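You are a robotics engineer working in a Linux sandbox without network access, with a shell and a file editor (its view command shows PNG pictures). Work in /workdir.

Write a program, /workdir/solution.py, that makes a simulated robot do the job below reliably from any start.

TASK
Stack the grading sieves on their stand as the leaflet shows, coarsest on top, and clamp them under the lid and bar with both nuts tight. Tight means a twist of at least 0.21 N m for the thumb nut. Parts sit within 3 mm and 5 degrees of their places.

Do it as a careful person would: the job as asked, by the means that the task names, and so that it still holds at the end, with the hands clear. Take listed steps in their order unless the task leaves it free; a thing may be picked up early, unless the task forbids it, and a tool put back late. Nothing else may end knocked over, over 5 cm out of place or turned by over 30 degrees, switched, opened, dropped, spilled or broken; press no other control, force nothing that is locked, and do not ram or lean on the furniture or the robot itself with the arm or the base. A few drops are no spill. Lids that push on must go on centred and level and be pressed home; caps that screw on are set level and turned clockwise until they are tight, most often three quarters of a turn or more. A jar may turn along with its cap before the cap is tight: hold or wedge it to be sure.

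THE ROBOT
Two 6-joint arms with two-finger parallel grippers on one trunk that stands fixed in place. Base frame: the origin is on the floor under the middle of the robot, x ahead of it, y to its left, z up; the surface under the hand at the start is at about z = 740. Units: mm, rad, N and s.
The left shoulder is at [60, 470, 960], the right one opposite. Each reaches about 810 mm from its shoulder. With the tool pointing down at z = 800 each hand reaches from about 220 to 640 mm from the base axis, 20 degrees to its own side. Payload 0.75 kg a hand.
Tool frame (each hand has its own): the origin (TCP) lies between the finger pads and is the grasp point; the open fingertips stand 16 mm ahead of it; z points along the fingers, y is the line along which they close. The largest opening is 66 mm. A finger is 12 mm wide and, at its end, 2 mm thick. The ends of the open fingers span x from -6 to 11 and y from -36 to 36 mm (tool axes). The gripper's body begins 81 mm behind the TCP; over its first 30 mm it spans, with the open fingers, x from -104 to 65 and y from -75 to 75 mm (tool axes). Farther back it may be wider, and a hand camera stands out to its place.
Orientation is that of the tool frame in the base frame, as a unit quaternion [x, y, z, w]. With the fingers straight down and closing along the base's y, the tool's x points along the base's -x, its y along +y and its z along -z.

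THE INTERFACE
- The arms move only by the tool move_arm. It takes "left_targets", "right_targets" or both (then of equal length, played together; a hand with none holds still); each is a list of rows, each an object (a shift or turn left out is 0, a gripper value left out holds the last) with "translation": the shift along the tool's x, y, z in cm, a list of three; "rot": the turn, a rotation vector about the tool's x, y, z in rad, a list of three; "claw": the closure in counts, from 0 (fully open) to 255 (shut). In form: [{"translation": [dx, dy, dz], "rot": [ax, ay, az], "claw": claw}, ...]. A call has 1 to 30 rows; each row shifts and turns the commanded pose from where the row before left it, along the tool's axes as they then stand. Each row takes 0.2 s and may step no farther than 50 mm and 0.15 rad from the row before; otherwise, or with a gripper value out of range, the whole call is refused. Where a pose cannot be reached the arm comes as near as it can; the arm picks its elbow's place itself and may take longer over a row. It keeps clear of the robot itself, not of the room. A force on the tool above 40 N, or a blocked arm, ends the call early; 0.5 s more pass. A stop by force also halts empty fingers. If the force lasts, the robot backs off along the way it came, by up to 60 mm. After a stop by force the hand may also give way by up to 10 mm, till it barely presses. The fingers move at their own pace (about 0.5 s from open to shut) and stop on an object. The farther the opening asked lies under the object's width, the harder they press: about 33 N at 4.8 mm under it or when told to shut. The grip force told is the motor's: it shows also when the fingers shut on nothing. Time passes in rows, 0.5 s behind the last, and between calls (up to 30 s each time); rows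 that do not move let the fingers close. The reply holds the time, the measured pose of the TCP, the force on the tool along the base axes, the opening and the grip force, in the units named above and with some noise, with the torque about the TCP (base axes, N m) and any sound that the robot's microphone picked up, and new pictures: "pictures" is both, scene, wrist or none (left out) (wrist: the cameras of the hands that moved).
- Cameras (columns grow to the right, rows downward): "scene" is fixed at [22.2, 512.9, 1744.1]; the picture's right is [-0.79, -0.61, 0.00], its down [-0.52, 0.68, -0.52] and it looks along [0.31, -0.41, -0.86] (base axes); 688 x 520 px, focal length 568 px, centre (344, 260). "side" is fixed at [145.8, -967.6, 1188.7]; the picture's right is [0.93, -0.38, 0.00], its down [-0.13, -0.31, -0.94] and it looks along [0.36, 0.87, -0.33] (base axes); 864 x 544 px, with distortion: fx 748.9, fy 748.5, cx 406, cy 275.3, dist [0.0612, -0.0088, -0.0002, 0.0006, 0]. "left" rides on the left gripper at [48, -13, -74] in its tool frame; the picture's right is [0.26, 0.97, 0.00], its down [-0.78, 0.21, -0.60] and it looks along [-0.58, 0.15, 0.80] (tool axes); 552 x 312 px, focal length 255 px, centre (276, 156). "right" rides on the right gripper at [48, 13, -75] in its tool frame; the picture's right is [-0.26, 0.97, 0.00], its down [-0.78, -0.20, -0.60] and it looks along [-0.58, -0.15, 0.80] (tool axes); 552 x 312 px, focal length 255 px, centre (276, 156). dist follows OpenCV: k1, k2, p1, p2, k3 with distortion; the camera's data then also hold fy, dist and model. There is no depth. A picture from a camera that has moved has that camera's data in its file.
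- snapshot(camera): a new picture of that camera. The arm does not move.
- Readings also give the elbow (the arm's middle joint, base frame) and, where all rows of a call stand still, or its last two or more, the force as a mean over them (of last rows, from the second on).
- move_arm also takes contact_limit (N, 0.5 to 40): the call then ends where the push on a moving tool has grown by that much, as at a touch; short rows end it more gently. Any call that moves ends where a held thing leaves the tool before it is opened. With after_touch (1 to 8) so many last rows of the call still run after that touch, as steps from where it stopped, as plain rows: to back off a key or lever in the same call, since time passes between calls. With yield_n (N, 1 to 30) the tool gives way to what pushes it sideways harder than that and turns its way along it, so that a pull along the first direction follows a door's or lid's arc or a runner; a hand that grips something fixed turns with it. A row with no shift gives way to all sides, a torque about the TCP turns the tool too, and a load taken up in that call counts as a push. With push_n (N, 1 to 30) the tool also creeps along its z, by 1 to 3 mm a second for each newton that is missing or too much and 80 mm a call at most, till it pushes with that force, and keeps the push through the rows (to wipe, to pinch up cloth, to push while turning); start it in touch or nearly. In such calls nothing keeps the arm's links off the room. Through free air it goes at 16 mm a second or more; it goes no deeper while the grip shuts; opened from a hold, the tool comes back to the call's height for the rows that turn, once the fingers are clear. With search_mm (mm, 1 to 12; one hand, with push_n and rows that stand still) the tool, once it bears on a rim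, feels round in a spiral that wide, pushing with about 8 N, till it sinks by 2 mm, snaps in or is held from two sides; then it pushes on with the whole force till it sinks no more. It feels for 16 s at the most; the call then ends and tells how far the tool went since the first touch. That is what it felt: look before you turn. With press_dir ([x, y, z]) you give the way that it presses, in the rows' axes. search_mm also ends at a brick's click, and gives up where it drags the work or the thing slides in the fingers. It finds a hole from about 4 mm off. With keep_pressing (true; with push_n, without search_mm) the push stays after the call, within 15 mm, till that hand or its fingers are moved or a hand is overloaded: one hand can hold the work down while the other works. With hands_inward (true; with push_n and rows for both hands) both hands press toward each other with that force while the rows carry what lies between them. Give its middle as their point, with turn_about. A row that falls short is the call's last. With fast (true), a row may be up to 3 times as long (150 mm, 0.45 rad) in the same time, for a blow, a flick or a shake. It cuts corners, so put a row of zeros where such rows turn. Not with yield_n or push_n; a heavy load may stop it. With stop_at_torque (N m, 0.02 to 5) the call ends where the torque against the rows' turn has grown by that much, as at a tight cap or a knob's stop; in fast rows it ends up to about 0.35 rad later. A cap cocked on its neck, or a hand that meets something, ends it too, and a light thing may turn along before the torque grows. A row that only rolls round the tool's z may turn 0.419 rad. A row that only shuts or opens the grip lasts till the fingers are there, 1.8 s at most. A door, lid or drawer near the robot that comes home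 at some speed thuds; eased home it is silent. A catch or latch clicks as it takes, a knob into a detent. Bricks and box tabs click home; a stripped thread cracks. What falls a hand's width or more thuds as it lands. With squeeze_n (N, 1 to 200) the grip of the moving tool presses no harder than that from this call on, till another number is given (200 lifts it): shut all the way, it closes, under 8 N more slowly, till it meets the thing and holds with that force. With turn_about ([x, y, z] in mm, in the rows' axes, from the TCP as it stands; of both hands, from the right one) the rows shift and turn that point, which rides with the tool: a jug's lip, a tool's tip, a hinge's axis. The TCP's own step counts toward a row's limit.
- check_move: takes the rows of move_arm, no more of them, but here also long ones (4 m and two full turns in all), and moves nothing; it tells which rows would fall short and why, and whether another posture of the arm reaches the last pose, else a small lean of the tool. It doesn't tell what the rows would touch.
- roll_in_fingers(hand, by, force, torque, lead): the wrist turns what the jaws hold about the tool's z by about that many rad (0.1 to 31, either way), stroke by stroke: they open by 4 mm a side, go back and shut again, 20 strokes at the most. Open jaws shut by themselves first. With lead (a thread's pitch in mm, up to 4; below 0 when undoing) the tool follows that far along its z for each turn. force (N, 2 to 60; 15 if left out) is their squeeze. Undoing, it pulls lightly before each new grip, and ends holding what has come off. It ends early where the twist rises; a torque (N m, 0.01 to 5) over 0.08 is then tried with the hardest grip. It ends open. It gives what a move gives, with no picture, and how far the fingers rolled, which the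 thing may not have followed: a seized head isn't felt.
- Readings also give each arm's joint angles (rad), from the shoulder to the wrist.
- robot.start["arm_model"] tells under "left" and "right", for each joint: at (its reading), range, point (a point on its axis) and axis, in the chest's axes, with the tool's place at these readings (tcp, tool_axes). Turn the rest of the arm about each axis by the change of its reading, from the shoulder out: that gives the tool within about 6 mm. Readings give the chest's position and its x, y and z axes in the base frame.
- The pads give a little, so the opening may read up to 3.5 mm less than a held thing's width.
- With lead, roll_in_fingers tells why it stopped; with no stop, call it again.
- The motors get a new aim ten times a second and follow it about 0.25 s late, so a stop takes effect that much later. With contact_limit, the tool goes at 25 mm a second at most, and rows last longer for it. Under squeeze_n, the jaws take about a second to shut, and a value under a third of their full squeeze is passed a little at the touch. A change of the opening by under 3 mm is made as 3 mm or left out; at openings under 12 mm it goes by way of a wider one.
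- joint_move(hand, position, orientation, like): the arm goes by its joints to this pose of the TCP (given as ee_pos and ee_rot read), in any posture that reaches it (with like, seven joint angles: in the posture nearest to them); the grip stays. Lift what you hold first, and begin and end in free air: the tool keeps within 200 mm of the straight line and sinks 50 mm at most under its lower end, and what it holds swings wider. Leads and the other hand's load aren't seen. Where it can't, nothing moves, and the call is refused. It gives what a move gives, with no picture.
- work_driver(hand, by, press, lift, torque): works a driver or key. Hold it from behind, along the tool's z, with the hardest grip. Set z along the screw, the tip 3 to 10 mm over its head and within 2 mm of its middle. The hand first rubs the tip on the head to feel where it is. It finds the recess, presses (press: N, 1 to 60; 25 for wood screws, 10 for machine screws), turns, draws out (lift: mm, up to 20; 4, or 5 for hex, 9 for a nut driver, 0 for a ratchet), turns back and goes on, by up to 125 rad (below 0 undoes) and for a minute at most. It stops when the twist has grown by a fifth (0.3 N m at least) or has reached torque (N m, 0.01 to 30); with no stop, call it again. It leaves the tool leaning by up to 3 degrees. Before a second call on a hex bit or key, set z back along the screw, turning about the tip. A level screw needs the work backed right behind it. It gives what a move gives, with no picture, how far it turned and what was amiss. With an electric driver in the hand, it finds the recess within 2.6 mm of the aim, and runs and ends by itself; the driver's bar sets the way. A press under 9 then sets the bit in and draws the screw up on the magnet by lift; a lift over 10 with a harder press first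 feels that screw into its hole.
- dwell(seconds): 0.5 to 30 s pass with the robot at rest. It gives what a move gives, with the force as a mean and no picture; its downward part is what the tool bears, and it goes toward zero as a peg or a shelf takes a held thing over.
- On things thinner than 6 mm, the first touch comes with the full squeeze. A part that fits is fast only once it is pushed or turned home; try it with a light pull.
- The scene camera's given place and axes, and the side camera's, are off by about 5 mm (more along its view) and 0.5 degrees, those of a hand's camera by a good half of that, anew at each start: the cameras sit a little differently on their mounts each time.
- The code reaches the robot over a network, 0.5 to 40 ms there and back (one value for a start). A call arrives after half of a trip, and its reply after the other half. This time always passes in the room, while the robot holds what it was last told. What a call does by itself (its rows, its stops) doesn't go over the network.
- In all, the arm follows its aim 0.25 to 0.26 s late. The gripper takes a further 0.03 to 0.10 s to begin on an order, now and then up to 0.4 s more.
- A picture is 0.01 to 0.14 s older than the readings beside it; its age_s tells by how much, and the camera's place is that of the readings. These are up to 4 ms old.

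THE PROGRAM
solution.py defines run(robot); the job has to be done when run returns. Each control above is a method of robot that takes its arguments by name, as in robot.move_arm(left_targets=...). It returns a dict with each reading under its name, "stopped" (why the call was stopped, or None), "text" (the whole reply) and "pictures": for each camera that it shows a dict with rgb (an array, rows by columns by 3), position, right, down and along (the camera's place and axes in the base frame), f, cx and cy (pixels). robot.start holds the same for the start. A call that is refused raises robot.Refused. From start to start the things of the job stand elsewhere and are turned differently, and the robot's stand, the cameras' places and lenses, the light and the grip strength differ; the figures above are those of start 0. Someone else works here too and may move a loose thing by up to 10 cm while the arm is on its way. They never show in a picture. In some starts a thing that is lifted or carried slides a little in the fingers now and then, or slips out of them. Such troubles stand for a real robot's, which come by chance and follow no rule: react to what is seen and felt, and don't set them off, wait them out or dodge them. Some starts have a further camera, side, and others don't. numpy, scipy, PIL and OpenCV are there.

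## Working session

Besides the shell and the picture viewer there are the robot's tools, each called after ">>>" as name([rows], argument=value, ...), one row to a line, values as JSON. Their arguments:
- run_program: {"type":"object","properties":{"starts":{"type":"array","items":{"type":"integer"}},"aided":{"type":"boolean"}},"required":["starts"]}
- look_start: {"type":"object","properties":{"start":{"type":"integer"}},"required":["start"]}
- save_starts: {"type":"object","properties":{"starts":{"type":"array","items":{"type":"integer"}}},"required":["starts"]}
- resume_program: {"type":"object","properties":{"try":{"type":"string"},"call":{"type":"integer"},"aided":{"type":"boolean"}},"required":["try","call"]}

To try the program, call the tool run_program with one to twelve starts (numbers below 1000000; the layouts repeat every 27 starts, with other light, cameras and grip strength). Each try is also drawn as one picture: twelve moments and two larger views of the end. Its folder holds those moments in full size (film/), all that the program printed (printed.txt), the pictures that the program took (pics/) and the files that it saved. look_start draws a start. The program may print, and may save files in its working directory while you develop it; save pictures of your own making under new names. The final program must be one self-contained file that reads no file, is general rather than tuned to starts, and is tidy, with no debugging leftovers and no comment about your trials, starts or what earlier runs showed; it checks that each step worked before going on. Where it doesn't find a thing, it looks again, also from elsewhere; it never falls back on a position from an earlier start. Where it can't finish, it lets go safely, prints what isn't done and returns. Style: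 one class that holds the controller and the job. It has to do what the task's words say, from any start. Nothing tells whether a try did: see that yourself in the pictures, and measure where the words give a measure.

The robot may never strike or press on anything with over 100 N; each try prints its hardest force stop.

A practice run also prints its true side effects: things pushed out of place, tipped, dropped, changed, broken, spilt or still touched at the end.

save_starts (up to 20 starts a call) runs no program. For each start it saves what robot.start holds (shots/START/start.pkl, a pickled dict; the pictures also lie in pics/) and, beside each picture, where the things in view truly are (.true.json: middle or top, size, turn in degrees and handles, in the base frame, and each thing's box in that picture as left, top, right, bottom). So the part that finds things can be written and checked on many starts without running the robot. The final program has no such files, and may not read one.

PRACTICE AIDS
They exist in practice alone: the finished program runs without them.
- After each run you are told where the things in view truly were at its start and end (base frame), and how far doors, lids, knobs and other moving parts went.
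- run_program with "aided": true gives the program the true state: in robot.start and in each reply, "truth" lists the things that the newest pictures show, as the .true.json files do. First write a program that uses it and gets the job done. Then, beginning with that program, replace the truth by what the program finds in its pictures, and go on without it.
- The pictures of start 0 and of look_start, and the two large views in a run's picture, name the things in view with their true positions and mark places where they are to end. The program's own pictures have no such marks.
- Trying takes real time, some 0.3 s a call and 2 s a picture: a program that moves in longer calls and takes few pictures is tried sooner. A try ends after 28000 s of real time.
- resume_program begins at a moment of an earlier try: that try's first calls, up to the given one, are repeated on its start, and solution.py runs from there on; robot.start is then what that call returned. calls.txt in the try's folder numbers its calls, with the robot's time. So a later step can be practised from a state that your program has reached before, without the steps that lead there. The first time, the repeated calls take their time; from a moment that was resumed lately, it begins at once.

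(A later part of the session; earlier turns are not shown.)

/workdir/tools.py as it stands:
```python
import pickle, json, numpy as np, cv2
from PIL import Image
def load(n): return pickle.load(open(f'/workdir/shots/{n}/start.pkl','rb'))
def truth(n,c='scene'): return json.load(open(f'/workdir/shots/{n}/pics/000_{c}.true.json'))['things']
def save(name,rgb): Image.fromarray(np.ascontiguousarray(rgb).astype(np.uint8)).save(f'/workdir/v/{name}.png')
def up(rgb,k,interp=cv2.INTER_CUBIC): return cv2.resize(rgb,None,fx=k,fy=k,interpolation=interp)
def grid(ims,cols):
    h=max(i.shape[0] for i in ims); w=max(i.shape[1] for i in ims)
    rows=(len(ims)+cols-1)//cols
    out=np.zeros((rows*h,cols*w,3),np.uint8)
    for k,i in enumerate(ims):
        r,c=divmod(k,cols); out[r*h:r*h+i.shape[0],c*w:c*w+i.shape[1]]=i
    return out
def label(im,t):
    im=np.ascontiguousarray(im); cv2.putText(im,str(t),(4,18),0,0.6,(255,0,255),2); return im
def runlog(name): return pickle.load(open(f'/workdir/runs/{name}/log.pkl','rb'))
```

```bash
cd /workdir; cat src/e_plan.py src/f_handle.py
```

```text
    # ----- the room -----

    def map_room(self, views):
        """Work out the table top, the boards on it, and the height of what stands there besides the parts."""
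        (table, board), seen = self.plan_view(views, (TABLE + BOARD) / 2, [['table'], ['board']])
        cells = np.dstack([GRID_X, GRID_Y])
        bare = table + board > 0.5
        tops = rectangles(ndimage.binary_closing(ndimage.binary_opening(bare, iterations=2), iterations=6), 1e5)
        if not tops:
            raise RuntimeError('the table is not in view')
        boards = rectangles(ndimage.binary_opening(board > 0.5, iterations=3), 15000)
        inside = -prism_gap(cells, tops[:1])[..., 0]
        on_board = -prism_gap(cells, boards).min(-1, initial=999)
        known = prism_gap(cells, [footprint(part) for part in self.things()]).min(-1) < 25
        strange = ndimage.binary_opening((seen > 0) & ~bare & ~known & (inside > 10), iterations=6)
        # The leaflet rises from its front edge; so may anything else that hides the table.
        depth = np.zeros(GRID_X.shape)
        for row in range(1, len(depth)):
            depth[row] = (depth[row - 1] + CELL) * strange[row]
        front = GRID_X[inside > 0].min()
        self.room = SimpleNamespace(
            inside=inside, on_board=on_board, taken=strange | (seen == 0),
            bare=np.minimum(np.minimum(inside, -on_board), ndimage.distance_transform_edt(~strange) * CELL),
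            height=ndimage.maximum_filter(np.where(strange, TABLE + np.minimum(1.7 * depth + 10, 270), 0), 11),
            walls=np.where(GRID_X > front + 150, inside, inside[int((front + 150 - GRID_X[0, 0]) / CELL)]))
        bar = self.layers[-1]
        if bar.place is not None:
            self.room.taken |= prism_gap(cells, footprint(bar))[..., 0] < 10

    def surface(self, place, radius=0.0):
        if self.room is None:
            return (TABLE + BOARD) / 2
        return BOARD if at_cells(self.room.on_board, place) > -radius else TABLE

    def things(self):
        """All that rests at a known place."""
        return [part for part in [self.stand] + self.parts
                if part.place is not None and not (self.held and self.held.part is part)]

    def posts(self, stand=None):
        stand = stand or self.stand
        return [stand.place + side * POST * stand.axes[:, 0] for side in (1, -1)]

    def obstacles(self, but=()):
        prisms = [footprint(part) for part in self.things() if not any(part is other for other in but)]
        if self.stand.place is not None:
            prisms += [prism(post, TABLE + top, radius) for post in self.posts() for top, radius in ((COLLAR, 7), (STUD, 4))]
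        return prisms

    def clearance(self, arm, joints, prisms, width, carried=None):
        """The least gap between the arm, with what it carries, and the room, for each row of joint angles."""
        balls = hand_balls(arm, width)
        if carried:
            load = part_balls(carried.part)
            balls = np.vstack([balls, np.column_stack([carried.place + load[:, :3] @ carried.axes.T, load[:, 3]])])
        tcp, tool, pivots, _ = links(arm, np.atleast_2d(joints))
        points = tcp[:, None] + balls[:, :3] @ tool.transpose(0, 2, 1)
        forearm = pivots[3][:, None] + np.linspace(0.2, 1, 5)[:, None] * (pivots[2] - pivots[3])[:, None]
        points, radii = np.hstack([points, forearm]), np.r_[balls[:, 3], [35] * 5]
        beside, above = prism_gap(points, prisms), points[..., 2:] - np.reshape(prisms, (-1, 7))[:, 2]
        gaps = np.hypot(np.maximum(beside, 0), np.maximum(above, 0)) + np.minimum(np.maximum(beside, above), 0)
        ground = points[..., 2] - BOARD
        ground[:, :4] += 25
        gaps = np.minimum(gaps.min(-1, initial=999), ground)
        if self.room:
            gaps = np.minimum(gaps, np.minimum(points[..., 2] - at_cells(self.room.height, points),
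                                               at_cells(self.room.walls, points) - 10))
        return (gaps - radii).min(1)

    # ----- planning -----

    def travel(self, arm, goal):
        """Go to these joint angles by the shortest of a few ways that keeps well clear of everything."""
        start, prisms = self.joints(arm), self.obstacles() + [prism((0, 0), BOARD + RIM, 2000)]
        carried = self.held if self.held and self.held.arm is arm else None

        def lifted(joints, height, back):
            place, axes = forward(arm, joints)
            inward = unit((arm.shoulder - place) * [1, 1, 0])
            place = place + max(height - place[2], 0) * UP
            options = (inverse(arm, place + (back + more) * inward, axes) for more in range(0, 161, 20))
            return next((option for option in options if option is not None), joints)

        ways = [[goal]]
        for height in (850, 910, 1030, 1070):
            for back in (0, 90, 180):
                ways.append([lifted(start, height, 0), lifted(start, height, back),
                             lifted(goal, height, back), lifted(goal, height, 0), goal])
                ways.append([lifted(start, height, back), lifted(goal, height, back), goal])
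        rated = []
        for way in ways:
            joints = np.vstack([np.linspace(a, b, int(abs(b - a).max() / 0.05) + 2) for a, b in zip([start] + way, way)])
            gaps = self.clearance(arm, joints, prisms, self.opening(arm), carried)
            run = np.r_[0, np.linalg.norm(np.diff(forward(arm, joints)[0], axis=0), axis=1).cumsum()]
            wanted = np.minimum(np.minimum(gaps[0] + 0.2 * run, gaps[-1] + 0.2 * (run[-1] - run)), 32)
            rated.append((run[-1] + 60 * (wanted - gaps).max(), gaps.min() - min(gaps[0], gaps[-1], 0), way))
        _, gap, way = min(rated, key=lambda rating: rating[0])
        if gap < -3:
            raise RuntimeError(f'the {arm.name} arm has no clear way')
        if not self.move(arm, way, 28.0 if carried else 42.0):
            raise RuntimeError(f'the {arm.name} arm met something on its way')

    def strain(self, arm, place, axes, prisms, width):
        """How awkward a tool pose is for the arm; infinite where it cannot be taken safely."""
        joints = inverse(arm, place, axes)
        if joints is None:
            return np.inf
        gap = self.clearance(arm, joints, prisms, width)[0]
        stretch, straight = max(0.0, 0.85 - joints[2]), max(0.0, 0.45 - abs(joints[4]))
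        twist = max(0.0, abs(joints[5]) - 2.0) + max(0.0, abs(joints[3]) - 0.8)
        return np.inf if gap < 3 else 10 * stretch ** 2 + 6 * straight + 2 * twist + max(0.0, 20 - gap) / 8

    def grip_pose(self, arm, part, place, axes, lean):
        """The tool's pose when it holds a part that has this pose: a sieve by its wall, else round its middle."""
        pad = {'lid': (0, 0, KNOB_TOP - 5.5), 'bar': (0, 0, 9), 'nut': (0, 0, 11.5)}.get(
            part.kind, (0, arm.sign * 47.8, RIM - 7))
        tool = axes @ pointing(0, lean)
        return place + axes @ pad - 8 * tool[:, 2], tool

    @staticmethod
    def spins(part, axes):
        """The part's axes turned in all the ways in which it looks the same."""
        return axes @ turn(2, np.arange(0, 360, 180 if part.kind == 'bar' else 15) * DEG)

    def best_grip(self, arm, part, place, axes, lean, rise):
        """The least strain of holding a part at this pose and a little above it, with the part's axes for it."""
        prisms = self.obstacles(but=[part] + [other for other in self.parts if other.seated])
        rated = []
        for spun in self.spins(part, axes):
            tcp, tool = self.grip_pose(arm, part, place, spun, lean)
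            strain = self.strain(arm, tcp, tool, prisms, OPENING[part.kind])
            if np.isfinite(strain):
                strain += self.strain(arm, tcp + rise * UP, tool, prisms, OPENING[part.kind])
            rated.append((strain, spun))
        return min(rated, key=lambda rating: rating[0])

    def plan(self, part, place, axes, arms=None, leans=LEANS):
        """The easiest way for one arm to take a part and set it at this pose without a new grip, or None."""
        plans = []
        for arm in arms or self.arms:
            for lean in np.array(leans) * DEG:
                setting, spun = self.best_grip(arm, part, place, axes, lean, 35)
                if np.isfinite(setting):
                    taking, _ = self.best_grip(arm, part, part.place, part.axes, lean, 45)
                    plans.append(SimpleNamespace(arm=arm, lean=lean, axes=spun, strain=taking + 1.5 * setting + 3 * abs(lean)))
        return min((plan for plan in plans if np.isfinite(plan.strain)), key=lambda plan: plan.strain, default=None)

    # ----- looking again -----

    def look_at(self, arm, point, yaw=0.0):
        """A view from over a point of the table, or from as near to that as the arm gets."""
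        bearing, prisms = heading(point - arm.shoulder), self.obstacles()
        for reach in range(int(np.clip(apart(point, arm.shoulder) - 110, 230, 500)), 200, -30):
            for height in (930, 1030):
                joints = inverse(arm, arm.shoulder * [1, 1, 0] + reach * level(bearing) + height * UP, pointing(bearing + yaw))
                if joints is not None and self.clearance(arm, joints, prisms, 66)[0] > 25:
                    self.travel(arm, joints)
                    return self.look(arm)
        return self.look(arm)

    def nearest_arm(self, point):
        return min(self.arms, key=lambda arm: apart(point, arm.shoulder))

    def find(self, part):
        """Search for a part that is not where it was last seen: near there first, then everywhere."""
        views, near, part.place = [], part.place, None
        if near is not None:
            arm = self.nearest_arm(near)
            self.take_turn(arm)
            self.set_fingers(arm, 66)
            for yaw in (0, 0.7, -0.7):
                views.append(self.look_at(arm, near, yaw))
                if self.locate(part, views, near):
                    return
        for arm in self.arms:
            views += self.sweep(arm)
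            if self.locate(part, views):
                return
        self.park(self.arms[1])
        if not self.locate(part, [self.overlook()]):
            raise RuntimeError(f'the {part.name} is nowhere to be seen')

    # ----- taking and setting down -----

    def go(self, arm, place, axes):
        joints = inverse(arm, place, axes)
        if joints is None:
            raise RuntimeError(f'the {arm.name} arm cannot reach that far')
        self.travel(arm, joints)

    def take(self, part, plan):
        """Grip a part and lift it clear."""
        arm = plan.arm
        self.take_turn(arm)
        self.set_fingers(arm, OPENING[part.kind])
        part.axes = self.best_grip(arm, part, part.place, part.axes, plan.lean, 45)[1]
        for back in (80, 36):
            tcp, tool = self.grip_pose(arm, part, part.place, part.axes, plan.lean)
            (self.go if back > 50 else self.slide)(arm, tcp - back * tool[:, 2], tool)
            fit = self.sight_lying(self.look(arm), part, part)
            if fit is None:
                self.find(part)
                raise RuntimeError(f'the {part.name} was not at its place')
            part.place, part.axes = fit.place, fit.axes
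        tcp, tool = self.grip_pose(arm, part, part.place, part.axes, plan.lean)
        self.settle(arm, tcp - 26 * tool[:, 2], tool, 2.0, 5.0)
        if not self.slide(arm, tcp, tool):
            raise RuntimeError(f'the fingers met something at the {part.name}')
        self.settle(arm, tcp, tool, 1.5, 1.5)
        tcp, tool = self.pose(arm)
        self.set_fingers(arm, 0)
        self.held = SimpleNamespace(part=part, arm=arm, place=tool.T @ (part.place - tcp), axes=tool.T @ part.axes)
        self.slide(arm, tcp + 45 * UP, tool)
        self.check_hold()

    def held_pose(self):
        tcp, tool = self.pose(self.held.arm)
        return SimpleNamespace(place=tcp + tool @ self.held.place, axes=tool @ self.held.axes)

    def check_hold(self):
        """See how the part sits in the fingers."""
        held, view = self.held, self.look(self.held.arm)
        fit = self.sight(view, held.part, self.held_pose(), (4, 4, 3, 0.06, 0.06, 0.05), least=0.12)
        if fit:
            held.place, held.axes = view.tool.T @ (fit.place - view.tcp), view.tool.T @ fit.axes
        if self.opening(held.arm) < GRIPPED[held.part.kind]:
            held.part.place, self.held = self.held_pose().place, None
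            raise RuntimeError(f'the {held.part.name} is not in the fingers')

    def tool_for(self, place, axes):
        """The tool's pose that gives the held part this pose."""
        tool = axes @ self.held.axes.T
        return place - tool @ self.held.place, tool

    def align(self, place, axes, across=1.0, height=2.0):
        """Bring the held part's foot to this pose."""
        return self.settle(self.held.arm, *self.tool_for(place, axes), across, height, self.held.place)

    def let_go(self):
        """Open the fingers and draw them back; gives a view of the part where it was left."""
        arm, part, pose = self.held.arm, self.held.part, self.held_pose()
        part.place, part.axes, self.held = pose.place, pose.axes, None
        self.set_fingers(arm, OPENING[part.kind])
        tcp, tool = self.pose(arm)
        self.slide(arm, tcp + 35 * unit(UP - tool[:, 2]), tool)
        return self.look(arm)

    def set_down(self, place, axes):
        """Lay the held part on a free spot."""
        arm, part = self.held.arm, self.held.part
        self.go(arm, *self.tool_for(place + 50 * UP, axes))
        self.check_hold()
        self.slide(arm, *self.tool_for(place + 6 * UP, axes))
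        self.align(place + 5 * UP, axes, 4.0)
        self.slide(arm, *self.tool_for(place - 2 * UP, axes), 5.0)
        fit = self.sight_lying(self.let_go(), part, part)
        if fit:
            part.place, part.axes = fit.place, fit.axes

    def free_spots(self, part, keep_out=()):
        """Flat places where a part can lie with room for the fingers."""
        radius = {'nut': NUT_RADIUS + 10, 'bar': BAR[0] - 10}.get(part.kind, RADIUS)
        room = (abs(self.room.on_board) > radius + 6) & (self.room.inside > radius + 15)
        room &= ndimage.distance_transform_edt(~self.room.taken) * CELL > radius + 10
        spots = np.dstack([GRID_X, GRID_Y, np.where(self.room.on_board > 0, BOARD, TABLE)])[::5, ::5][room[::5, ::5]]
        return spots[prism_gap(spots, self.obstacles(but=[part]) + list(keep_out)).min(-1) > radius + 20]

    def shift(self, part, toward, keep_out=()):
        """Move a part to a free spot that is handy for this arm."""
        spots = self.free_spots(part, keep_out)
        handy = abs(apart(spots.T, toward.shoulder) - 440).clip(60)
        plans = []
        for arm in self.arms:
            cost = handy + 2 * (apart(spots.T, arm.shoulder) - 540).clip(0) + 0.3 * apart(spots.T, part.place)
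            for index in np.argsort(cost)[:24:4] if apart(part.place, arm.shoulder) < 760 else ():
                plan = self.plan(part, spots[index], turn(2, heading(spots[index] - arm.shoulder)), [arm])
                if plan:
                    plans.append((plan.strain + cost[index] / 40, spots[index], plan))
                    break
        if not plans:
            raise RuntimeError(f'there is no way to move the {part.name}')
        _, spot, plan = min(plans, key=lambda option: option[0])
        self.take(part, plan)
        self.set_down(spot, plan.axes)
```

```bash
cd /workdir; cat src/g_stand.py src/h_job.py; cat rec.py solution.py build.py ed.py tr.sh
```

```text
    # ----- drawing the stand within reach -----

    def overreach(self, place, yaw):
        """How far the worse post lies beyond where an upright hand can turn its nut."""
        posts = [place + side * POST * turn(2, yaw)[..., 0] for side in (1, -1)]
        return np.max([np.min([apart(post.T, arm.shoulder) for arm in self.arms], 0) for post in posts], 0) - NUT_REACH

    def room_for_stand(self, place, yaw):
        """The least gap between the stand's base at this pose and the boards, the table's edge and the leaflet."""
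        edge = place[..., None, :] + rectangle(BASE)[::3, 0] @ np.swapaxes(turn(2, yaw), -1, -2)
        return at_cells(self.room.bare, edge).min(-1)

    def pulls_to(self, goal, goal_yaw, side):
        """Pulls on one post and the other in turn that bring the stand near a pose: (side, post's path, stand's poses)."""
        place, yaw, pulls = self.stand.place * [1, 1, 0], heading(self.stand.axes[:, 0]), []
        while len(pulls) < 3 and self.overreach(place, yaw) > -8:
            post, other = place + side * POST * level(yaw), place - side * POST * level(yaw)
            path = np.linspace(post, goal + side * POST * level(goal_yaw), 12) - other
            path = other + unit(path) * np.linalg.norm(path, axis=1, keepdims=True).clip(2 * POST)
            places, yaws = towed(place - side * PIVOT * level(yaw), path, side)
            pulls.append(SimpleNamespace(side=side, path=path, places=places, yaws=yaws))
            place, yaw, side = places[-1], yaws[-1], -side
        return pulls if self.overreach(place, yaw) < -8 else None

    def pinch_pose(self, arm, post, back=0.0):
        """The tool's pose for pinching a post low enough not to tip the stand."""
        bearing = heading(post - arm.shoulder)
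        return post * [1, 1, 0] + (TABLE + 78) * UP - (5 + back) * level(bearing), pointing(bearing, 63 * DEG)

    def plan_pulls(self):
        """The shortest pulls that bring both posts within reach and keep the base on the bare table."""
        start, start_yaw = self.stand.place, heading(self.stand.axes[:, 0])
        x, y, turned = (grid.ravel() for grid in np.mgrid[-220:21:10, -90:91:10, -50:51:10])
        goals, yaws = np.column_stack([start[0] + x, start[1] + y, 0 * x]), start_yaw + turned * DEG
        reaches = np.array([apart(goals.T, arm.shoulder) for arm in self.arms])
        cost = np.hypot(x, y) + 0.7 * abs(turned) + (2 * (reaches - 590)).clip(0, 60).sum(0) + 3 * (reaches.min(0) - 590).clip(0)
        usable = (self.overreach(goals, yaws) < -18) & (self.room_for_stand(goals, yaws) > 12)
        least = min(self.room_for_stand(start, start_yaw) - 4, 5)
        for index in np.flatnonzero(usable)[np.argsort(cost[usable])]:
            options = [self.pulls_to(goals[index], yaws[index], side) for side in (1, -1)]
            options = [pulls for pulls in options
                       if pulls and min(self.room_for_stand(pull.places, pull.yaws).min() for pull in pulls) > least]
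            if options:
                return min(options, key=lambda pulls: sum(100 + apart(pull.path[0], pull.path[-1]) for pull in pulls))
        raise RuntimeError('there is no room to draw the stand nearer')

    def see_stand(self, arm):
        """Measure the stand's pose with this hand's camera."""
        self.take_turn(arm)
        self.set_fingers(arm, 66)
        view = self.look_at(arm, self.stand.place)
        fit = self.sight(view, self.stand, self.stand, (10, 10, 2, 0.005, 0.005, 0.12))
        if fit:
            self.stand.place, self.stand.axes = fit.place, fit.axes
        else:
            self.find(self.stand)

    def pull(self, arm, pull):
        """Pinch a post and lead it along its path."""
        self.set_fingers(arm, 52)
        self.go(arm, *self.pinch_pose(arm, pull.path[0], 55))
        self.settle(arm, *self.pinch_pose(arm, pull.path[0], 45), 4.0, 4.0)
        self.slide(arm, *self.pinch_pose(arm, pull.path[0]))
        self.settle(arm, *self.pinch_pose(arm, pull.path[0]), 3.0, 3.0)
        if self.set_fingers(arm, 0) > 3:
            self.move(arm, [inverse(arm, *self.pinch_pose(arm, post)) for post in pull.path[1:]], 10.0)
            self.drive(arm, [self.reading(arm) - SAG * self.load(arm, arm.aim)])
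            tcp, tool = self.pose(arm)
            post = (tcp + 5 * level(heading(tool[:, 2]))) * [1, 1, 0]
            places, yaws = towed(pull.places[-1] - pull.side * PIVOT * level(pull.yaws[-1]), [post], pull.side)
            self.stand.place, self.stand.axes = places[0] + TABLE * UP, turn(2, yaws[0])
        self.set_fingers(arm, 52)
        self.slide(arm, *self.pinch_pose(arm, self.pose(arm)[0], 55))

    def draw_stand(self):
        """Clear the way, and draw the stand to where both nuts can be turned."""
        for _ in range(14):
            if self.overreach(self.stand.place, heading(self.stand.axes[:, 0])) < 0:
                return
            pulls = self.plan_pulls()
            swept = [prism(place, 0, 14, BASE, yaw) for pull in pulls for place, yaw in zip(pull.places, pull.yaws)]
            in_way = [part for part in self.parts if not part.seated and part.place is not None
                      and prism_gap(part.place + hull(part) @ part.axes.T, swept).min() < 0]
            if in_way:
                part = min(in_way, key=lambda part: part.place[0])
                self.shift(part, self.nearest_arm(pulls[-1].places[-1] + 0.3 * (part.place - pulls[-1].places[-1])), swept)
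                continue
            arm = self.nearest_arm(pulls[0].path[-1])
            before = self.stand.place
            self.see_stand(arm)
            if apart(before, self.stand.place) < 10:
                pulls[0].path[0] = self.posts()[pulls[0].side < 0]
                self.pull(arm, pulls[0])
                self.see_stand(arm)
        raise RuntimeError('the stand does not come within reach')

    # ----- stacking -----

    def support(self, part):
        """What a part is to rest on."""
        if part.kind == 'nut':
            return self.layers[-1]
        index = [layer is part for layer in self.layers].index(True)
        return self.layers[index - 1] if index else self.stand

    def seat(self, part):
        """Where a part's foot belongs; for a nut, where the thread takes it."""
        return self.support(part).place + STEP[part.kind] * UP + part.side * POST * self.stand.axes[:, 0]

    def way_in(self, arm):
        """The level direction from which this arm passes between the posts."""
        across = self.stand.axes[:, 1]
        return across * np.sign(across @ (arm.shoulder - self.stand.place))

    def see_support(self, part, plan):
        """Measure the top of the stack with the empty hand, from where that hand will bring the part."""
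        arm, support = plan.arm, self.support(part)
        self.take_turn(arm)
        self.set_fingers(arm, 66)
        tcp, tool = self.grip_pose(arm, part, self.seat(part) + (DEPTH[part.kind] + 30) * UP, plan.axes, plan.lean)
        self.go(arm, tcp + 60 * self.way_in(arm), tool)
        self.slide(arm, tcp, tool)
        fit = self.sight(self.look(arm), support, support, (5, 5, 3, 0.01, 0.01, 0.02), least=0.15)
        self.leave(arm)
        if fit is None:
            raise RuntimeError(f'the {support.name} is not at its place')
        moved = fit.place - support.place
        for thing in [self.stand] + [other for other in self.parts if other.seated]:
            thing.place = thing.place + moved

    def leave(self, arm):
        tcp, tool = self.pose(arm)
        self.slide(arm, tcp + 60 * self.way_in(arm), tool, 25.0)

    def bring(self, part, axes):
        """Carry the held part in between the posts and line it up just over its seat."""
        arm, mouth = self.held.arm, self.seat(part) + DEPTH[part.kind] * UP
        self.go(arm, *self.tool_for(mouth + 25 * UP + 80 * self.way_in(arm), axes))
        self.check_hold()
        self.slide(arm, *self.tool_for(mouth + 20 * UP, axes))
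        self.slide(arm, *self.tool_for(mouth + 6 * UP, axes), 8.0)
        self.check_hold()
        self.align(mouth + 4 * UP, axes, 0.8)

    def lower(self, part, axes):
        self.slide(self.held.arm, *self.tool_for(self.seat(part) - 3 * UP, axes), 4.0)
        self.check_hold()

    def mount(self, part):
        """Take a part and set it on the stack."""
        for _ in range(3):
            plan = self.plan(part, self.seat(part), self.stand.axes)
            if plan and plan.strain < 9:
                break
            self.shift(part, self.nearest_arm(self.seat(part)))
        if plan is None:
            raise RuntimeError(f'no arm can bring the {part.name} to its place')
        self.see_support(part, plan)
        self.take(part, plan)
        self.bring(part, plan.axes)
        self.lower(part, plan.axes)
        fit = self.sight(self.let_go(), part, part, (2, 2, 3, 0.06, 0.06, 0.03), least=0.2)
        if fit:
            part.place, part.axes = fit.place, fit.axes
        part.seated = True
        self.leave(plan.arm)
"""development recorder: runs a copy of the job, pickles every call, traces methods, saves checkpoints"""
import pickle, shutil, importlib.util, time, traceback, glob, numpy as np, zlib, os
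np.set_printoptions(suppress=True,precision=1,linewidth=220)
class Recorder:
    def __init__(s,robot,n=0):
        s.robot=robot; s.start=robot.start; s.Refused=robot.Refused; s.f=open('log.pkl','wb'); s.n=n; s.truth=[]; s.note=lambda *a:None; s.dump(('start',{},robot.start))
    def dump(s,x):
        pickle.dump(x,s.f); s.f.flush()
        if isinstance(x[2],dict) and x[2].get('truth'): s.truth=x[2]['truth']
    def __getattr__(s,name):
        def call(**kw):
            s.n+=1
            try: r=getattr(s.robot,name)(**kw)
            except s.Refused as e: s.dump((name,kw,str(e))); s.note('REFUSED',e); raise
            s.dump((name,kw,r))
            if r.get('stopped'): s.note('STOPPED',r['stopped'])
            snd=[l for l in r.get('text','').split('\n') if 'sound' in l.lower() or 'heard' in l.lower()]
            if snd: s.note('SOUND',*snd)
            return r
        return call
def module(path):
    spec=importlib.util.spec_from_file_location('job',path); m=importlib.util.module_from_spec(spec); spec.loader.exec_module(m); return m
HALF=dict(sieve=14.5,pan=14.5,lid=12.5,bar=5,nut=8,stand=114.5)
def versus(T,part,pose):
    c=pose.place+HALF[part.kind]*pose.axes[:,2]; T=[t for t in T if t['name'].split()[-1]==part.kind]
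    if not T: return ''
    t=min(T,key=lambda t:np.linalg.norm(t['centre']-c)); return ' err%s T%s/%s'%(c-t['centre'],t.get('tilt'),t.get('yaw'))
def short(x):
    if isinstance(x,np.ndarray): return str(x) if x.shape==(3,) else ''
    if isinstance(x,(float,np.floating)): return '%.2f'%x
    if isinstance(x,(bool,np.bool_,int,str)): return str(x)
    if hasattr(x,'lean'): return 'plan(%s lean %.0f strain %.1f)'%(x.arm.name,np.degrees(x.lean),x.strain)
    return getattr(x,'name','')
TRACE='survey find take let_go set_down shift see_stand pull draw_stand lower mount tighten stroke recover attempt travel settle check_hold sight set_fingers locate see_support bring verify press_home ease inspect'.split()
CHECK='survey shift pull draw_stand mount tighten bring'.split()
SAVE={}
def instrument(m,job,R):
    out=open('trace.txt','w'); depth=[0]; quiet=[0]
    def note(*a): print('%4d %6.1f'%(R.n,job.now['t']),' '*depth[0],*a,file=out,flush=True)
    R.note=note; m.note=note
    def wrap(name,f):
        def g(self,*a,**k):
            args=' '.join(filter(None,map(short,a)))
            if name not in('sight','settle','set_fingers','travel','locate','check_hold') and not quiet[0]: note(name,args)
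            depth[0]+=1; quiet[0]+=name in('survey','locate'); n0=R.n
            try: r=f(self,*a,**k)
            except Exception as e:
                if not getattr(e,'seen',0): note('!!',name,repr(e)); e.seen=1
                raise
            finally: depth[0]-=1; quiet[0]-=name in('survey','locate')
            if not quiet[0]:
                if name=='sight':
                    note('sight',a[1].name,'NONE' if r is None else '%s d%s t%.1f y%.1f m%.2f s%.2f'%(r.place,r.place-a[2].place,np.degrees(m.tilt(r.axes)),np.degrees(m.heading(r.axes[:,0])),r.match,r.share)+versus(R.truth,a[1],r))
                    pickle.dump((R.n,a[1].name,a[1].kind,a[0].eye,a[0].axes,zlib.compress(a[0].free.tobytes()),(a[2].place,a[2].axes),r and (r.place,r.axes)),open('sights.pkl','ab'))
                elif name=='settle':
                    tcp,tool=self.pose(a[0]); pt=a[5] if len(a)>5 else np.zeros(3); note('settle',r,R.n-n0,'miss',a[1]+a[2]@pt-tcp-tool@pt,np.degrees(m.to_vector(a[2]@tool.T)),'F',np.array(self.now[a[0].name+'_ft_force']))
                elif name=='travel': note('travel',a[0].name,self.pose(a[0])[0],'miss',m.forward(*a[:2])[0]-self.pose(a[0])[0])
                elif name=='check_hold': note('held',self.held.place,np.degrees(m.to_vector(self.held.axes@np.diag([-1,1,-1.]))),'w',self.opening(self.held.arm))
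                elif name in('set_fingers','locate','stroke'): note(name,args,'->',short(r))
            if name in CHECK:
                pickle.dump({k:v for k,v in vars(self).items() if k not in('robot','now')},open('state_%d.pkl'%R.n,'wb')); note('checkpoint',name)
            return r
        return g
    for name in TRACE:
        if hasattr(m.SieveStacker,name): setattr(m.SieveStacker,name,wrap(name,getattr(m.SieveStacker,name)))
def run(robot,do=None,resume=None):
    shutil.copy('/workdir/job.py','job.py'); t=time.time(); c=time.process_time(); m=module('job.py'); R=Recorder(robot,resume[1] if resume else 0)
    if resume:
        job=m.SieveStacker.__new__(m.SieveStacker); job.__dict__.update(pickle.load(open(folder(resume[0])+'/state_%d.pkl'%resume[1],'rb'))); job.robot,job.now=R,R.start
    else: job=m.SieveStacker(R)
    instrument(m,job,R)
    try: do(job,m) if do else job.work()
    except Exception: print(traceback.format_exc()[-700:])
    print('real %.0f s cpu %.0f s'%(time.time()-t,time.process_time()-c))
def folder(run): return sorted(glob.glob(f'/workdir/runs/{run}*'))[-1]
def read(run):
    f=open(folder(run)+'/log.pkl','rb'); L=[]
    while True:
        try: L.append(pickle.load(f))
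        except EOFError: return L
import sys; sys.path.insert(0,'/workdir')
import rec
def do(j,m):
    for p in j.layers:
        for _ in range(2):
            try:
                if not p.seated: j.mount(p)
            except RuntimeError as e:
                if 'at its place' not in str(e): raise
def run(robot): rec.run(robot,do,('016',279))
import glob
open('/workdir/job.py','w').write(''.join(open(f).read() for f in sorted(glob.glob('/workdir/src/*.py'))))
def sub(p,*pairs):
    p='/workdir/src/'+p; s=open(p).read()
    for a,b in zip(pairs[::2],pairs[1::2]):
        assert s.count(a)==1,(a,s.count(a)); s=s.replace(a,b)
    open(p,'w').write(s)
def between(p,a,b,new):
    p='/workdir/src/'+p; s=open(p).read(); assert s.count(a)==1,(a,s.count(a)); i=s.index(a); j=s.index(b,i+1) if b else len(s)
    open(p,'w').write(s[:i]+new+s[j:])
#!/bin/bash
# tr.sh run [from [to [exclude-regex]]]
f=$(ls -d /workdir/runs/$1* | tail -1)/trace.txt
awk -v a=${2:-0} -v b=${3:-99999} '$1>=a && $1<=b {$2=""; print}' $f | grep -v -E "${4:-checkpoint|set_fingers|travel}" | sed 's/\[ /[/g; s/ \]/]/g' | cut -c1-150
```

```bash
cd /workdir; cat t12.py t10.py sv.py; ls v | head -80; ls runs; cat t5.py
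```

```text
# offline: survey state -> stand plan and transfer plans
from vt import *
import pickle, os
ims=[]
for s in sys.argv[1:]:
    f=f'/workdir/v/state_{s}.pkl'
    v,W,T=views_of(s); H=[w for w in W if w.arm][2:]
    if os.path.exists(f): v.__dict__.update(pickle.load(open(f,'rb')))
    else:
        v.understand(H,[w for w in W if not w.arm][-1:]); pickle.dump({k:x for k,x in vars(v).items() if k not in('robot','now')},open(f,'wb'))
    t0=time.process_time(); im=roomimage(v).copy()
    px=lambda p:(int(im.shape[1]-1-(p[1]+800)/3),int(im.shape[0]-1-(p[0]-150)/3))
    try:
        P=v.plan_pulls()
        print(s,'stand',v.stand.place,round(heading(v.stand.axes[:,0])/DEG),'->',P[-1].places[-1],round(P[-1].yaws[-1]/DEG),[(v.nearest_arm(p.path[-1]).name,round(apart(p.path[0],p.path[-1]))) for p in P],'reach',[round(apart(P[-1].places[-1],a.shoulder)) for a in v.arms],'cpu %.1f'%(time.process_time()-t0))
        for p in P:
            cv2.polylines(im,[np.int32([px(q) for q in p.path])],False,(255,0,0),1)
            cv2.polylines(im,[np.int32([px(q) for q in p.places[-1]+np.array([[1,1,0],[1,-1,0],[-1,-1,0],[-1,1,0]])*BASE@turn(2,p.yaws[-1]).T])],True,(0,255,255),1)
        for q in v.free_spots(v.layers[0]): cv2.circle(im,px(q),0,(255,255,255))
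    except RuntimeError as e: print(s,e)
    ims.append(label(im[60:,70:-70].copy(),s))
save('a',grid(ims,3))
from vt import *
ims=[]
for s in sys.argv[1:]:
    t0=time.process_time(); v,W,T=views_of(s); H=[w for w in W if w.arm][2:]
    v.understand(H,[w for w in W if not w.arm][-1:])
    print(s,'n',[sum(x.view.arm is a for x in v.sightings) for a in v.arms],'miss',np.percentile([x.miss for x in v.sightings],[50,90,100]),'cpu %.1f'%(time.process_time()-t0))
    print('   ',*[p.name[:3]+(str(np.round(error(T,p)[0]).astype(int)) if error(T,p) else ' NONE') for p in [v.stand]+v.parts])
    ims.append(label(roomimage(v).copy(),s))
save('a',grid(ims,3))
"show sights: python sv.py run zoom half call[:name] ...   cyan = guess, magenta = result"
from vt import *
import pickle, zlib
def sights(run):
    f=open(rec.folder(run)+'/sights.pkl','rb'); S=[]
    while True:
        try: S.append(pickle.load(f))
        except EOFError: return S
def first_call(run): return int(open(rec.folder(run)+'/trace.txt').readline().split()[0])
def kindpart(name,kind): return SimpleNamespace(name=name,kind=kind)
def rebuild(run,L,s,v=None):
    n,name,kind,eye,axes,free,guess,res=s
    i=n-first_call(run)
    while not L[i][2].get('pictures'): i-=1
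    cam=min(L[i][2]['pictures'],key=lambda c:np.linalg.norm(L[i][2]['pictures'][c]['position']-eye))
    if v is None:
        v=V(L[0][2] if 'left' in L[0][2]['pictures'] and 'right' in L[0][2]['pictures'] else tools.load(0))
    if 'left_width' in L[i][2]: v.now=L[i][2]
    w=v.develop(L[i][2],cam); w.eye,w.axes=eye,axes; w.free=np.frombuffer(zlib.decompress(free),'u1').reshape(w.free.shape); w.truth=L[i][2].get('truth',[]); w.raw=L[i][2]['pictures'][cam]['rgb']
    return v,w
def show(v,w,part,poses,k,half,text='',gain=1.0):
    im=np.clip(up(w.raw,k)*gain,0,255).astype('u1'); c,_=cv2.findContours(up(w.free,k,cv2.INTER_NEAREST),cv2.RETR_LIST,cv2.CHAIN_APPROX_NONE); cv2.drawContours(im,c,-1,(255,255,0),1)
    for p,col in zip(poses,[(0,255,255),(255,0,255),(0,255,0)]):
        if p is not None: overlay(v,w,part,SimpleNamespace(place=p[0],axes=p[1]),im,k,col)
    if half:
        u=v.project(w,poses[0][0]+8*UP)[0]; u=np.clip(u,half,np.array([552,312])-half).astype(int); im=im[(u[1]-half)*k:(u[1]+half)*k,(u[0]-half)*k:(u[0]+half)*k]
    return label(im.copy(),text)
if __name__=='__main__':
    run,k,half=sys.argv[1],int(sys.argv[2]),int(sys.argv[3]); L=rec.read(run); S=sights(run); ims=[]
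    import os
    for a in sys.argv[4:]:
        n,_,name=a.partition(':')
        for s in S:
            if s[0]==int(n) and name in s[1]:
                v,w=rebuild(run,L,s); ims.append(show(v,w,kindpart(*s[1:3]),s[6:8],k,half,f'{n} {s[1]}',float(os.environ.get('GAIN',1))))
    save('a',grid(ims,max(1,min(len(ims),1700//ims[0].shape[1]))))
a.png
b.png
c.png
d.png
hand.png
state_014_start27.pkl
state_014_start28.pkl
state_014_start29.pkl
state_014_start30.pkl
state_014_start31.pkl
state_014_start32.pkl
state_014_start33.pkl
state_014_start34.pkl
state_014_start35.pkl
state_014_start36.pkl
state_014_start37.pkl
state_014_start39.pkl
003_start0
004_start9
005_start9
006_start16
007_start9
008_start9
009_start9
010_start9
011_start9
012_start0
013_start0
014_start27
014_start28
014_start29
014_start30
014_start31
014_start32
014_start33
014_start34
014_start35
014_start36
014_start37
014_start39
015_start0
016_start0
017_start0
from dev import *
from tools import *
def allthings(n):
    T={}
    for c in ['scene','side','left','right']:
        for t in truth(n,c): T[(t['name'],tuple(t['centre']))]=t
    return list(T.values())
if __name__=='__main__':
  for n in range(27):
    T=allthings(n); st=[t for t in T if t['name']=='sieve stand'][0]; B=sorted([t for t in T if t['name']=='parts board'],key=lambda t:-t['centre'][1]); lf=([t for t in T if t['name']=='leaflet']+[dict(centre=[0,0])])[0]
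    c=np.array(st['centre'][:2]); a=np.radians(st['yaw']); u=np.array([np.cos(a),np.sin(a)])*72
    dl=[np.linalg.norm(c+k*u-SH['left'][:2]) for k in (1,-1)]; dr=[np.linalg.norm(c+k*u-SH['right'][:2]) for k in (1,-1)]
    gap=[(t['name'].split()[-1],*[int(v) for v in t['centre'][:2]]) for t in T if t['name'] not in('parts board','sieve stand','leaflet') and t['foot_top_z'][0]<746]
    print(n,c.astype(int),int(st['yaw']),'L',np.int32(dl),'R',np.int32(dr),[(*map(int,b['centre'][:2]),) for b in B],np.int32(lf['centre'][:2]),*gap,len(T))
```

```bash
cd /workdir; python t5.py; cat vt.py; ls runs/017_start0 runs/017_start0/film
```

```text
0 [564  32] -87 L [719 619] R [665 761] [(502, 327), (494, -302)] [0 0] ('sieve', 403, -69) ('nut', 443, 108) ('nut', 428, 38) 14
1 [552  23] -80 L [723 609] R [657 740] [(452, 342), (466, -277)] [0 0] ('sieve', 327, 103) ('sieve', 401, -32) ('nut', 293, -26) 14
2 [516  18] -90 L [694 593] R [617 722] [(458, 309), (460, -296)] [0 0] ('pan', 351, -121) ('sieve', 630, 417) ('nut', 374, 58) ('nut', 357, 7) 14
3 [446 -24] -167 L [600 660] R [533 649] [(391, 321), (416, -282)] [696  18] ('sieve', 397, -451) ('lid', 591, -374) ('nut', 346, 106) ('nut', 524, 99) 15
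4 [481  27] -8 L [669 556] R [692 615] [(447, -258)] [0 0] ('lid', 639, -334) ('nut', 315, 86) 13
5 [551  49] 1 L [702 594] R [766 666] [(509, -288)] [0 0] ('sieve', 694, 419) ('sieve', 362, 72) ('nut', 327, 203) ('nut', 341, 423) 13
6 [544  45] -89 L [694 598] R [657 759] [(460, 330), (448, -268)] [746  18] ('pan', 338, 64) ('sieve', 403, 482) ('sieve', 606, 491) ('nut', 277, 182) ('nut', 440, -28) 15
7 [647 113] -98 L [718 661] R [771 885] [(561, -186)] [0 0] ('pan', 446, -11) ('sieve', 451, 580) ('sieve', 429, 251) ('lid', 736, -293) ('nut', 392, 159) ('nut', 525, 116) 13
8 [505  -8] -91 L [706 603] R [590 695] [(466, 318), (466, -282)] [751  11] ('pan', 352, -41) ('sieve', 404, 472) ('sieve', 649, 368) ('nut', 392, 78) 15
9 [518 236] 67 L [514 524] R [912 770] [(455, -62)] [0 0] ('sieve', 594, 719) ('sieve', 328, 258) ('lid', 633, -172) 13
10 [484  23] -133 L [624 615] R [578 722] [(464, 330), (446, -283)] [746  18] ('sieve', 507, 487) ('nut', 298, 39) ('nut', 288, 254) 15
11 [557 110] -79 L [668 563] R [721 810] [(504, -197)] [0 0] ('sieve', 395, 112) 13
12 [523 103] -17 L [658 524] R [766 712] [(466, 368), (459, -230)] [750  77] ('pan', 326, 25) ('lid', 645, -324) ('nut', 291, 432) ('nut', 347, 136) 15
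13 [482  40] -90 L [655 553] R [608 718] [(456, 334), (454, -275)] [0 0] ('sieve', 339, 94) ('nut', 344, -67) 14
14 [583 140] -99 L [650 593] R [743 865] [(496, -138)] [0 0] ('lid', 676, -220) ('nut', 448, 159) ('nut', 352, 195) 13
15 [510 100] -21 L [651 514] R [750 708] [(442, -167)] [0 0] ('sieve', 590, 610) ('nut', 348, 202) 13
16 [527 204] -115 L [548 536] R [749 891] [(462, -113)] [0 0] ('pan', 349, 181) ('sieve', 416, -266) ('nut', 381, 274) 13
17 [517  30] -173 L [591 682] R [624 733] [(458, -229)] [0 0] ('pan', 330, -12) ('nut', 269, 153) ('nut', 329, 167) 13
18 [544 173] 3 L [628 510] R [852 760] [(506, 497), (497, -154)] [0 0] ('pan', 370, 66) ('sieve', 618, 666) ('nut', 366, 262) ('nut', 389, 202) 14
19 [536  28] -34 L [720 578] R [704 680] [(507, -274)] [0 0] ('lid', 667, -420) ('nut', 366, 79) 13
20 [519  -6] -80 L [722 602] R [613 696] [(438, 340), (449, -297)] [0 0] ('sieve', 352, -30) ('nut', 397, 98) 14
21 [538   1] -85 L [725 616] R [627 719] [(446, 344), (458, -305)] [749 -26] ('pan', 359, -64) ('nut', 363, 48) 15
22 [537  14] -106 L [696 629] R [617 743] [(440, 339), (448, -305)] [0 0] ('pan', 355, -64) ('sieve', 393, 494) ('lid', 582, -467) ('nut', 390, 26) 14
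23 [519  13] -85 L [704 594] R [620 716] [(460, 335), (461, -307)] [746  18] ('sieve', 638, 449) ('sieve', 342, 1) ('sieve', 368, 156) ('nut', 518, 162) 15
24 [533 202] -87 L [585 508] R [766 879] [(456, 542), (453, -125)] [754 200] ('sieve', 346, 208) ('nut', 476, 345) 15
25 [540  53] -154 L [611 667] R [643 777] [(508, -266)] [0 0] ('sieve', 696, 456) ('nut', 314, 362) ('nut', 379, 89) 13
26 [522   9] -89 L [706 603] R [616 718] [(457, -289)] [0 0] ('nut', 324, 80) 13
"vision test bench"
import rec, tools, time, sys
from tools import save, grid, label, up
exec(open('/workdir/build.py').read()); exec(compile(open('/workdir/job.py').read(),'/workdir/job.py','exec')); np.set_printoptions(suppress=True,precision=1,linewidth=200)
V=lambda start: SieveStacker(SimpleNamespace(start=start))
COL=np.array([[40,90,60],[220,180,130],[128,128,128],[150,60,200],[40,80,230],[0,220,0],[240,220,0],[255,130,0],[230,0,0]],'u1')
def views_of(run):
    L=rec.read(run); v=V(L[0][2]); out=[]
    for n,k,r in L:
        if 'left_width' in r: v.now=r
        for c in r['pictures']:
            if c!='side': w=v.develop(r,c); w.name=c; out.append(w)
    T={(t['name'],tuple(t['centre'])):t for n,k,r in L for t in r.get('truth',[])}
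    return v,out,list(T.values())
def overlay(v,view,part,pose,im,k,col=(255,0,255)):
    for t,o in outlines(part,pose.axes.T@(view.eye-pose.place)):
        for u in (v.project(view,o[:,0]@pose.axes.T+pose.place)[0]+.5)*k-.5:
            if abs(u).max()<5000: cv2.circle(im,tuple(int(round(a)) for a in u),0 if k<2 else 1,col,-1)
HALF=dict(sieve=14.5,pan=14.5,lid=12.5,bar=5,nut=8,stand=114.5)
def error(T,part):
    if part.place is None: return None
    c=part.place+HALF[part.kind]*(part.axes[:,2] if part.kind!='stand' else UP)
    T=[t for t in T if t['name'].split()[-1]==part.kind]
    if not T: return None
    t=min(T,key=lambda t:apart(t['centre'],c)); return c-t['centre'],t
def roomimage(v):
    r=v.room; im=np.zeros(r.inside.shape+(3,),'u1'); im[r.inside>0]=(40,90,60); im[r.on_board>0]=(220,180,130); im[r.taken]//=2; im[...,2]=np.where(r.height>0,(r.height-740).clip(0,255),im[...,2]); im[r.walls<0]=(90,0,0)
    cells=np.dstack([GRID_X,GRID_Y])
    for p in v.things(): im[prism_gap(cells,footprint(p))[...,0]<0]=COL[LABELS.index(p.name)] if p.kind=='sieve' else (255,255,255) if p.kind!='nut' else (255,0,255)
    return im[::-1,::-1]
runs/017_start0:
__pycache__
calls.txt
film
film.png
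job.py
log.pkl
pics
printed.txt
sights.pkl
solution.py
state_310.pkl
state_316.pkl
state_343.pkl
state_349.pkl
state_378.pkl
state_384.pkl
state_413.pkl
state_419.pkl
state_445.pkl
state_451.pkl
trace.txt

runs/017_start0/film:
00_268s.png
01_298s.png
02_314s.png
03_351s.png
04_395s.png
05_420s.png
06_466s.png
07_492s.png
08_545s.png
09_605s.png
10_639s.png
11_704s.png
```

View /workdir/start0/pics/000_scene.png

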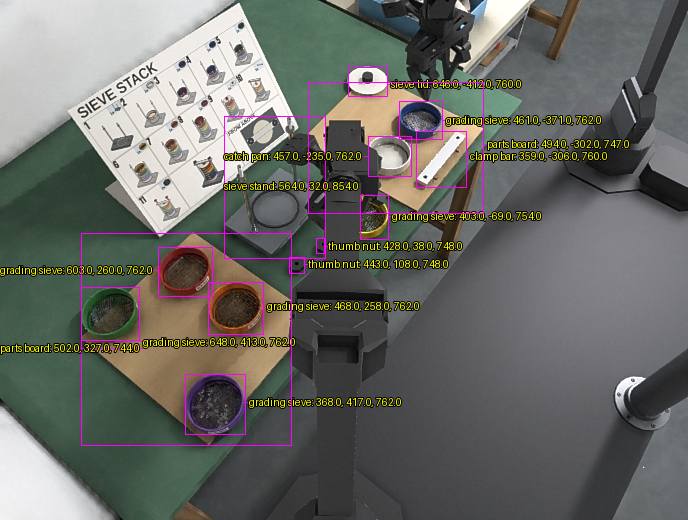

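```bash
cd /workdir; ./tr.sh 017 380 460 'checkpoint|set_fingers|travel|settle'; ls runs/017_start0/pics | tail -22
```

```text
380  sight red NONE
380  held [-1.5 46.9 31.1] [0.2 0.1 0.3] w 1.6
380  let_go
383  sight red NONE
384  mount lid
384  see_support lid plan(right lean 20 strain 1.1)
390  sight red [420.7 30.4 896.2] d[8.4 6. 0.] t0.6 y-150.2 m0.55 s0.40 err[7.5 5.4 0.7] T15/-110.0
391  take lid plan(right lean 20 strain 1.1)
394  sight lid [647.3 -411. 749.8] d[0.2 -1.5 1.8] t0.0 y0.0 m0.83 s0.69 err[1.3 1. 2.3] T0/40.0
394  sight lid [647.3 -411. 749.7] d[0.2 -1.5 0.9] t0.3 y0.0 m0.83 s0.69 err[1.2 0.9 2.2] T0/40.0
396  sight lid [647.4 -411.8 750.] d[0.1 -0.7 2.] t0.1 y0.0 m0.78 s0.56 err[1.4 0.2 2.5] T0/40.0
396  sight lid [647.3 -411.6 749.] d[-0. -0.6 -0.8] t1.8 y0.0 m0.83 s0.60 err[0.9 0.4 1.5] T0/40.0
404  sight lid [646.3 -409. 791.7] d[-0.1 -0. -0.6] t0.2 y0.4 m0.76 s0.36 err[0.3 2. 1.2] T0/40.0
404  held [6.7 -0.7 27.7] [0.1 19.1 -0.5] w 26.4
404  bring lid
407  sight lid [342.3 49.4 947.] d[-0.2 -0.1 0.2] t0.6 y60.1 m0.63 s0.30 err[0.5 3.4 -1.5] T0/100.0
407  held [6.8 -0.6 27.5] [-0.2 19.2 -0.4] w 26.4
410  sight lid [421.6 28.9 924.9] d[0.2 0.2 -0.3] t0.6 y59.6 m0.67 s0.31 err[0.6 3. -1.6] T1/99.0
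410  held [6.7 -0.6 27.9] [0.1 19.2 -0.5] w 26.4
413  lower lid
415  sight lid [421.1 30.2 920.1] d[-0. 0. -0.] t0.3 y60.0 m0.67 s0.31 err[1. 3.1 -0.4] T0/100.0
415  held [6.7 -0.6 27.9] [0.1 19.2 -0.5] w 26.4
415  let_go
418  sight lid [422.3 27.9 917.9] d[1.2 -2.2 -2.2] t17.6 y61.3 m0.71 s0.49 err[1.6 4.1 -1.2] T19/103.0
419  mount bar
419  see_support bar plan(right lean 20 strain 5.1)
423  sight lid [421.6 27.7 916.7] d[-0.7 -0.2 -1.2] t18.8 y61.6 m0.97 s0.58 err[0.7 3.7 -2.4] T19/103.0
424  take bar plan(right lean 20 strain 5.1)
428  sight bar [359.2 -307.2 752.2] d[-2.1 -3.8 -2.8] t0.0 y-88.3 m1.00 s0.66 err[0.2 -1.2 -2.8] T0/-88.0
428  sight bar [359.1 -304.9 753.5] d[-2.1 -1.5 -1.4] t3.4 y-88.3 m1.00 s0.65 err[-0.2 1.1 -1.5] T0/-88.0
430  sight bar [358.8 -306.2 753.3] d[-0.3 1. -1.7] t0.0 y-88.2 m0.94 s0.64 err[-0.2 -0.2 -1.7] T0/-88.0
430  sight bar [358.7 -306.6 753.] d[-0.4 0.7 0.8] t0.5 y-88.2 m0.93 s0.63 err[-0.2 -0.6 -2.] T0/-88.0
435  sight bar [359.7 -303.6 797.3] d[-0.9 1.1 0.9] t0.5 y-88.3 m0.95 s0.37 err[-0.3 1.4 -1.7] T0/-88.0
435  held [4.9 -0.6 15.9] [0.6 19.6 -0.2] w 25.2
435  bring bar
438  sight bar [343.5 47. 987.7] d[-0.3 -1.1 -0.2] t0.4 y74.6 m0.63 s0.24 err[0.5 3. -3.3] T1/74.0
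438  held [6.1 -0.6 15.7] [1.1 19.2 -0.3] w 25.2
441  sight bar [422.3 26.1 969.6] d[-0.2 -0.8 -0.3] t1.3 y74.6 m0.62 s0.23 err[0.4 1.1 -2.4] T2/74.0
441  held [6.9 -0.6 15.7] [0.4 18.7 -0.3] w 25.2
445  lower bar
447  sight bar [423.9 24.9 944.5] d[-0.4 -0.5 0.9] t4.2 y74.5 m0.92 s0.34 err[-0. 1.2 -2.5] T5/74.0
447  held [7.1 -0.3 14.7] [-0.4 23.5 0.1] w 25.2
447  let_go
450  sight bar [423. 26.5 945.] d[-0.8 1.7 0.5] t3.2 y75.3 m0.77 s0.50 err[-0.2 2.3 -2.] T9/75.0
459_right.json
459_right.png
464_right.json
464_right.png
467_right.json
467_right.png
472_right.json
472_right.png
477_right.json
477_right.png
479_right.json
479_right.png
485_right.json
485_right.png
488_right.json
488_right.png
491_right.json
491_right.png
497_right.json
497_right.png
500_right.json
500_right.png
```

```bash
cd /workdir; cat > /tmp/g.py <<'E'
import sys; sys.path.insert(0,'/workdir')
from tools import *
import cv2, numpy as np
from PIL import Image
ims=[label(up(np.array(Image.open(f'/workdir/runs/017_start0/pics/{n}_right.png').convert('RGB')),2)[:460,150:950].copy(),str(n)) for n in (472,477,488,491,497,500)]
save('a',grid(ims,2))
E
python /tmp/g.py
```

```text
(no output)
```

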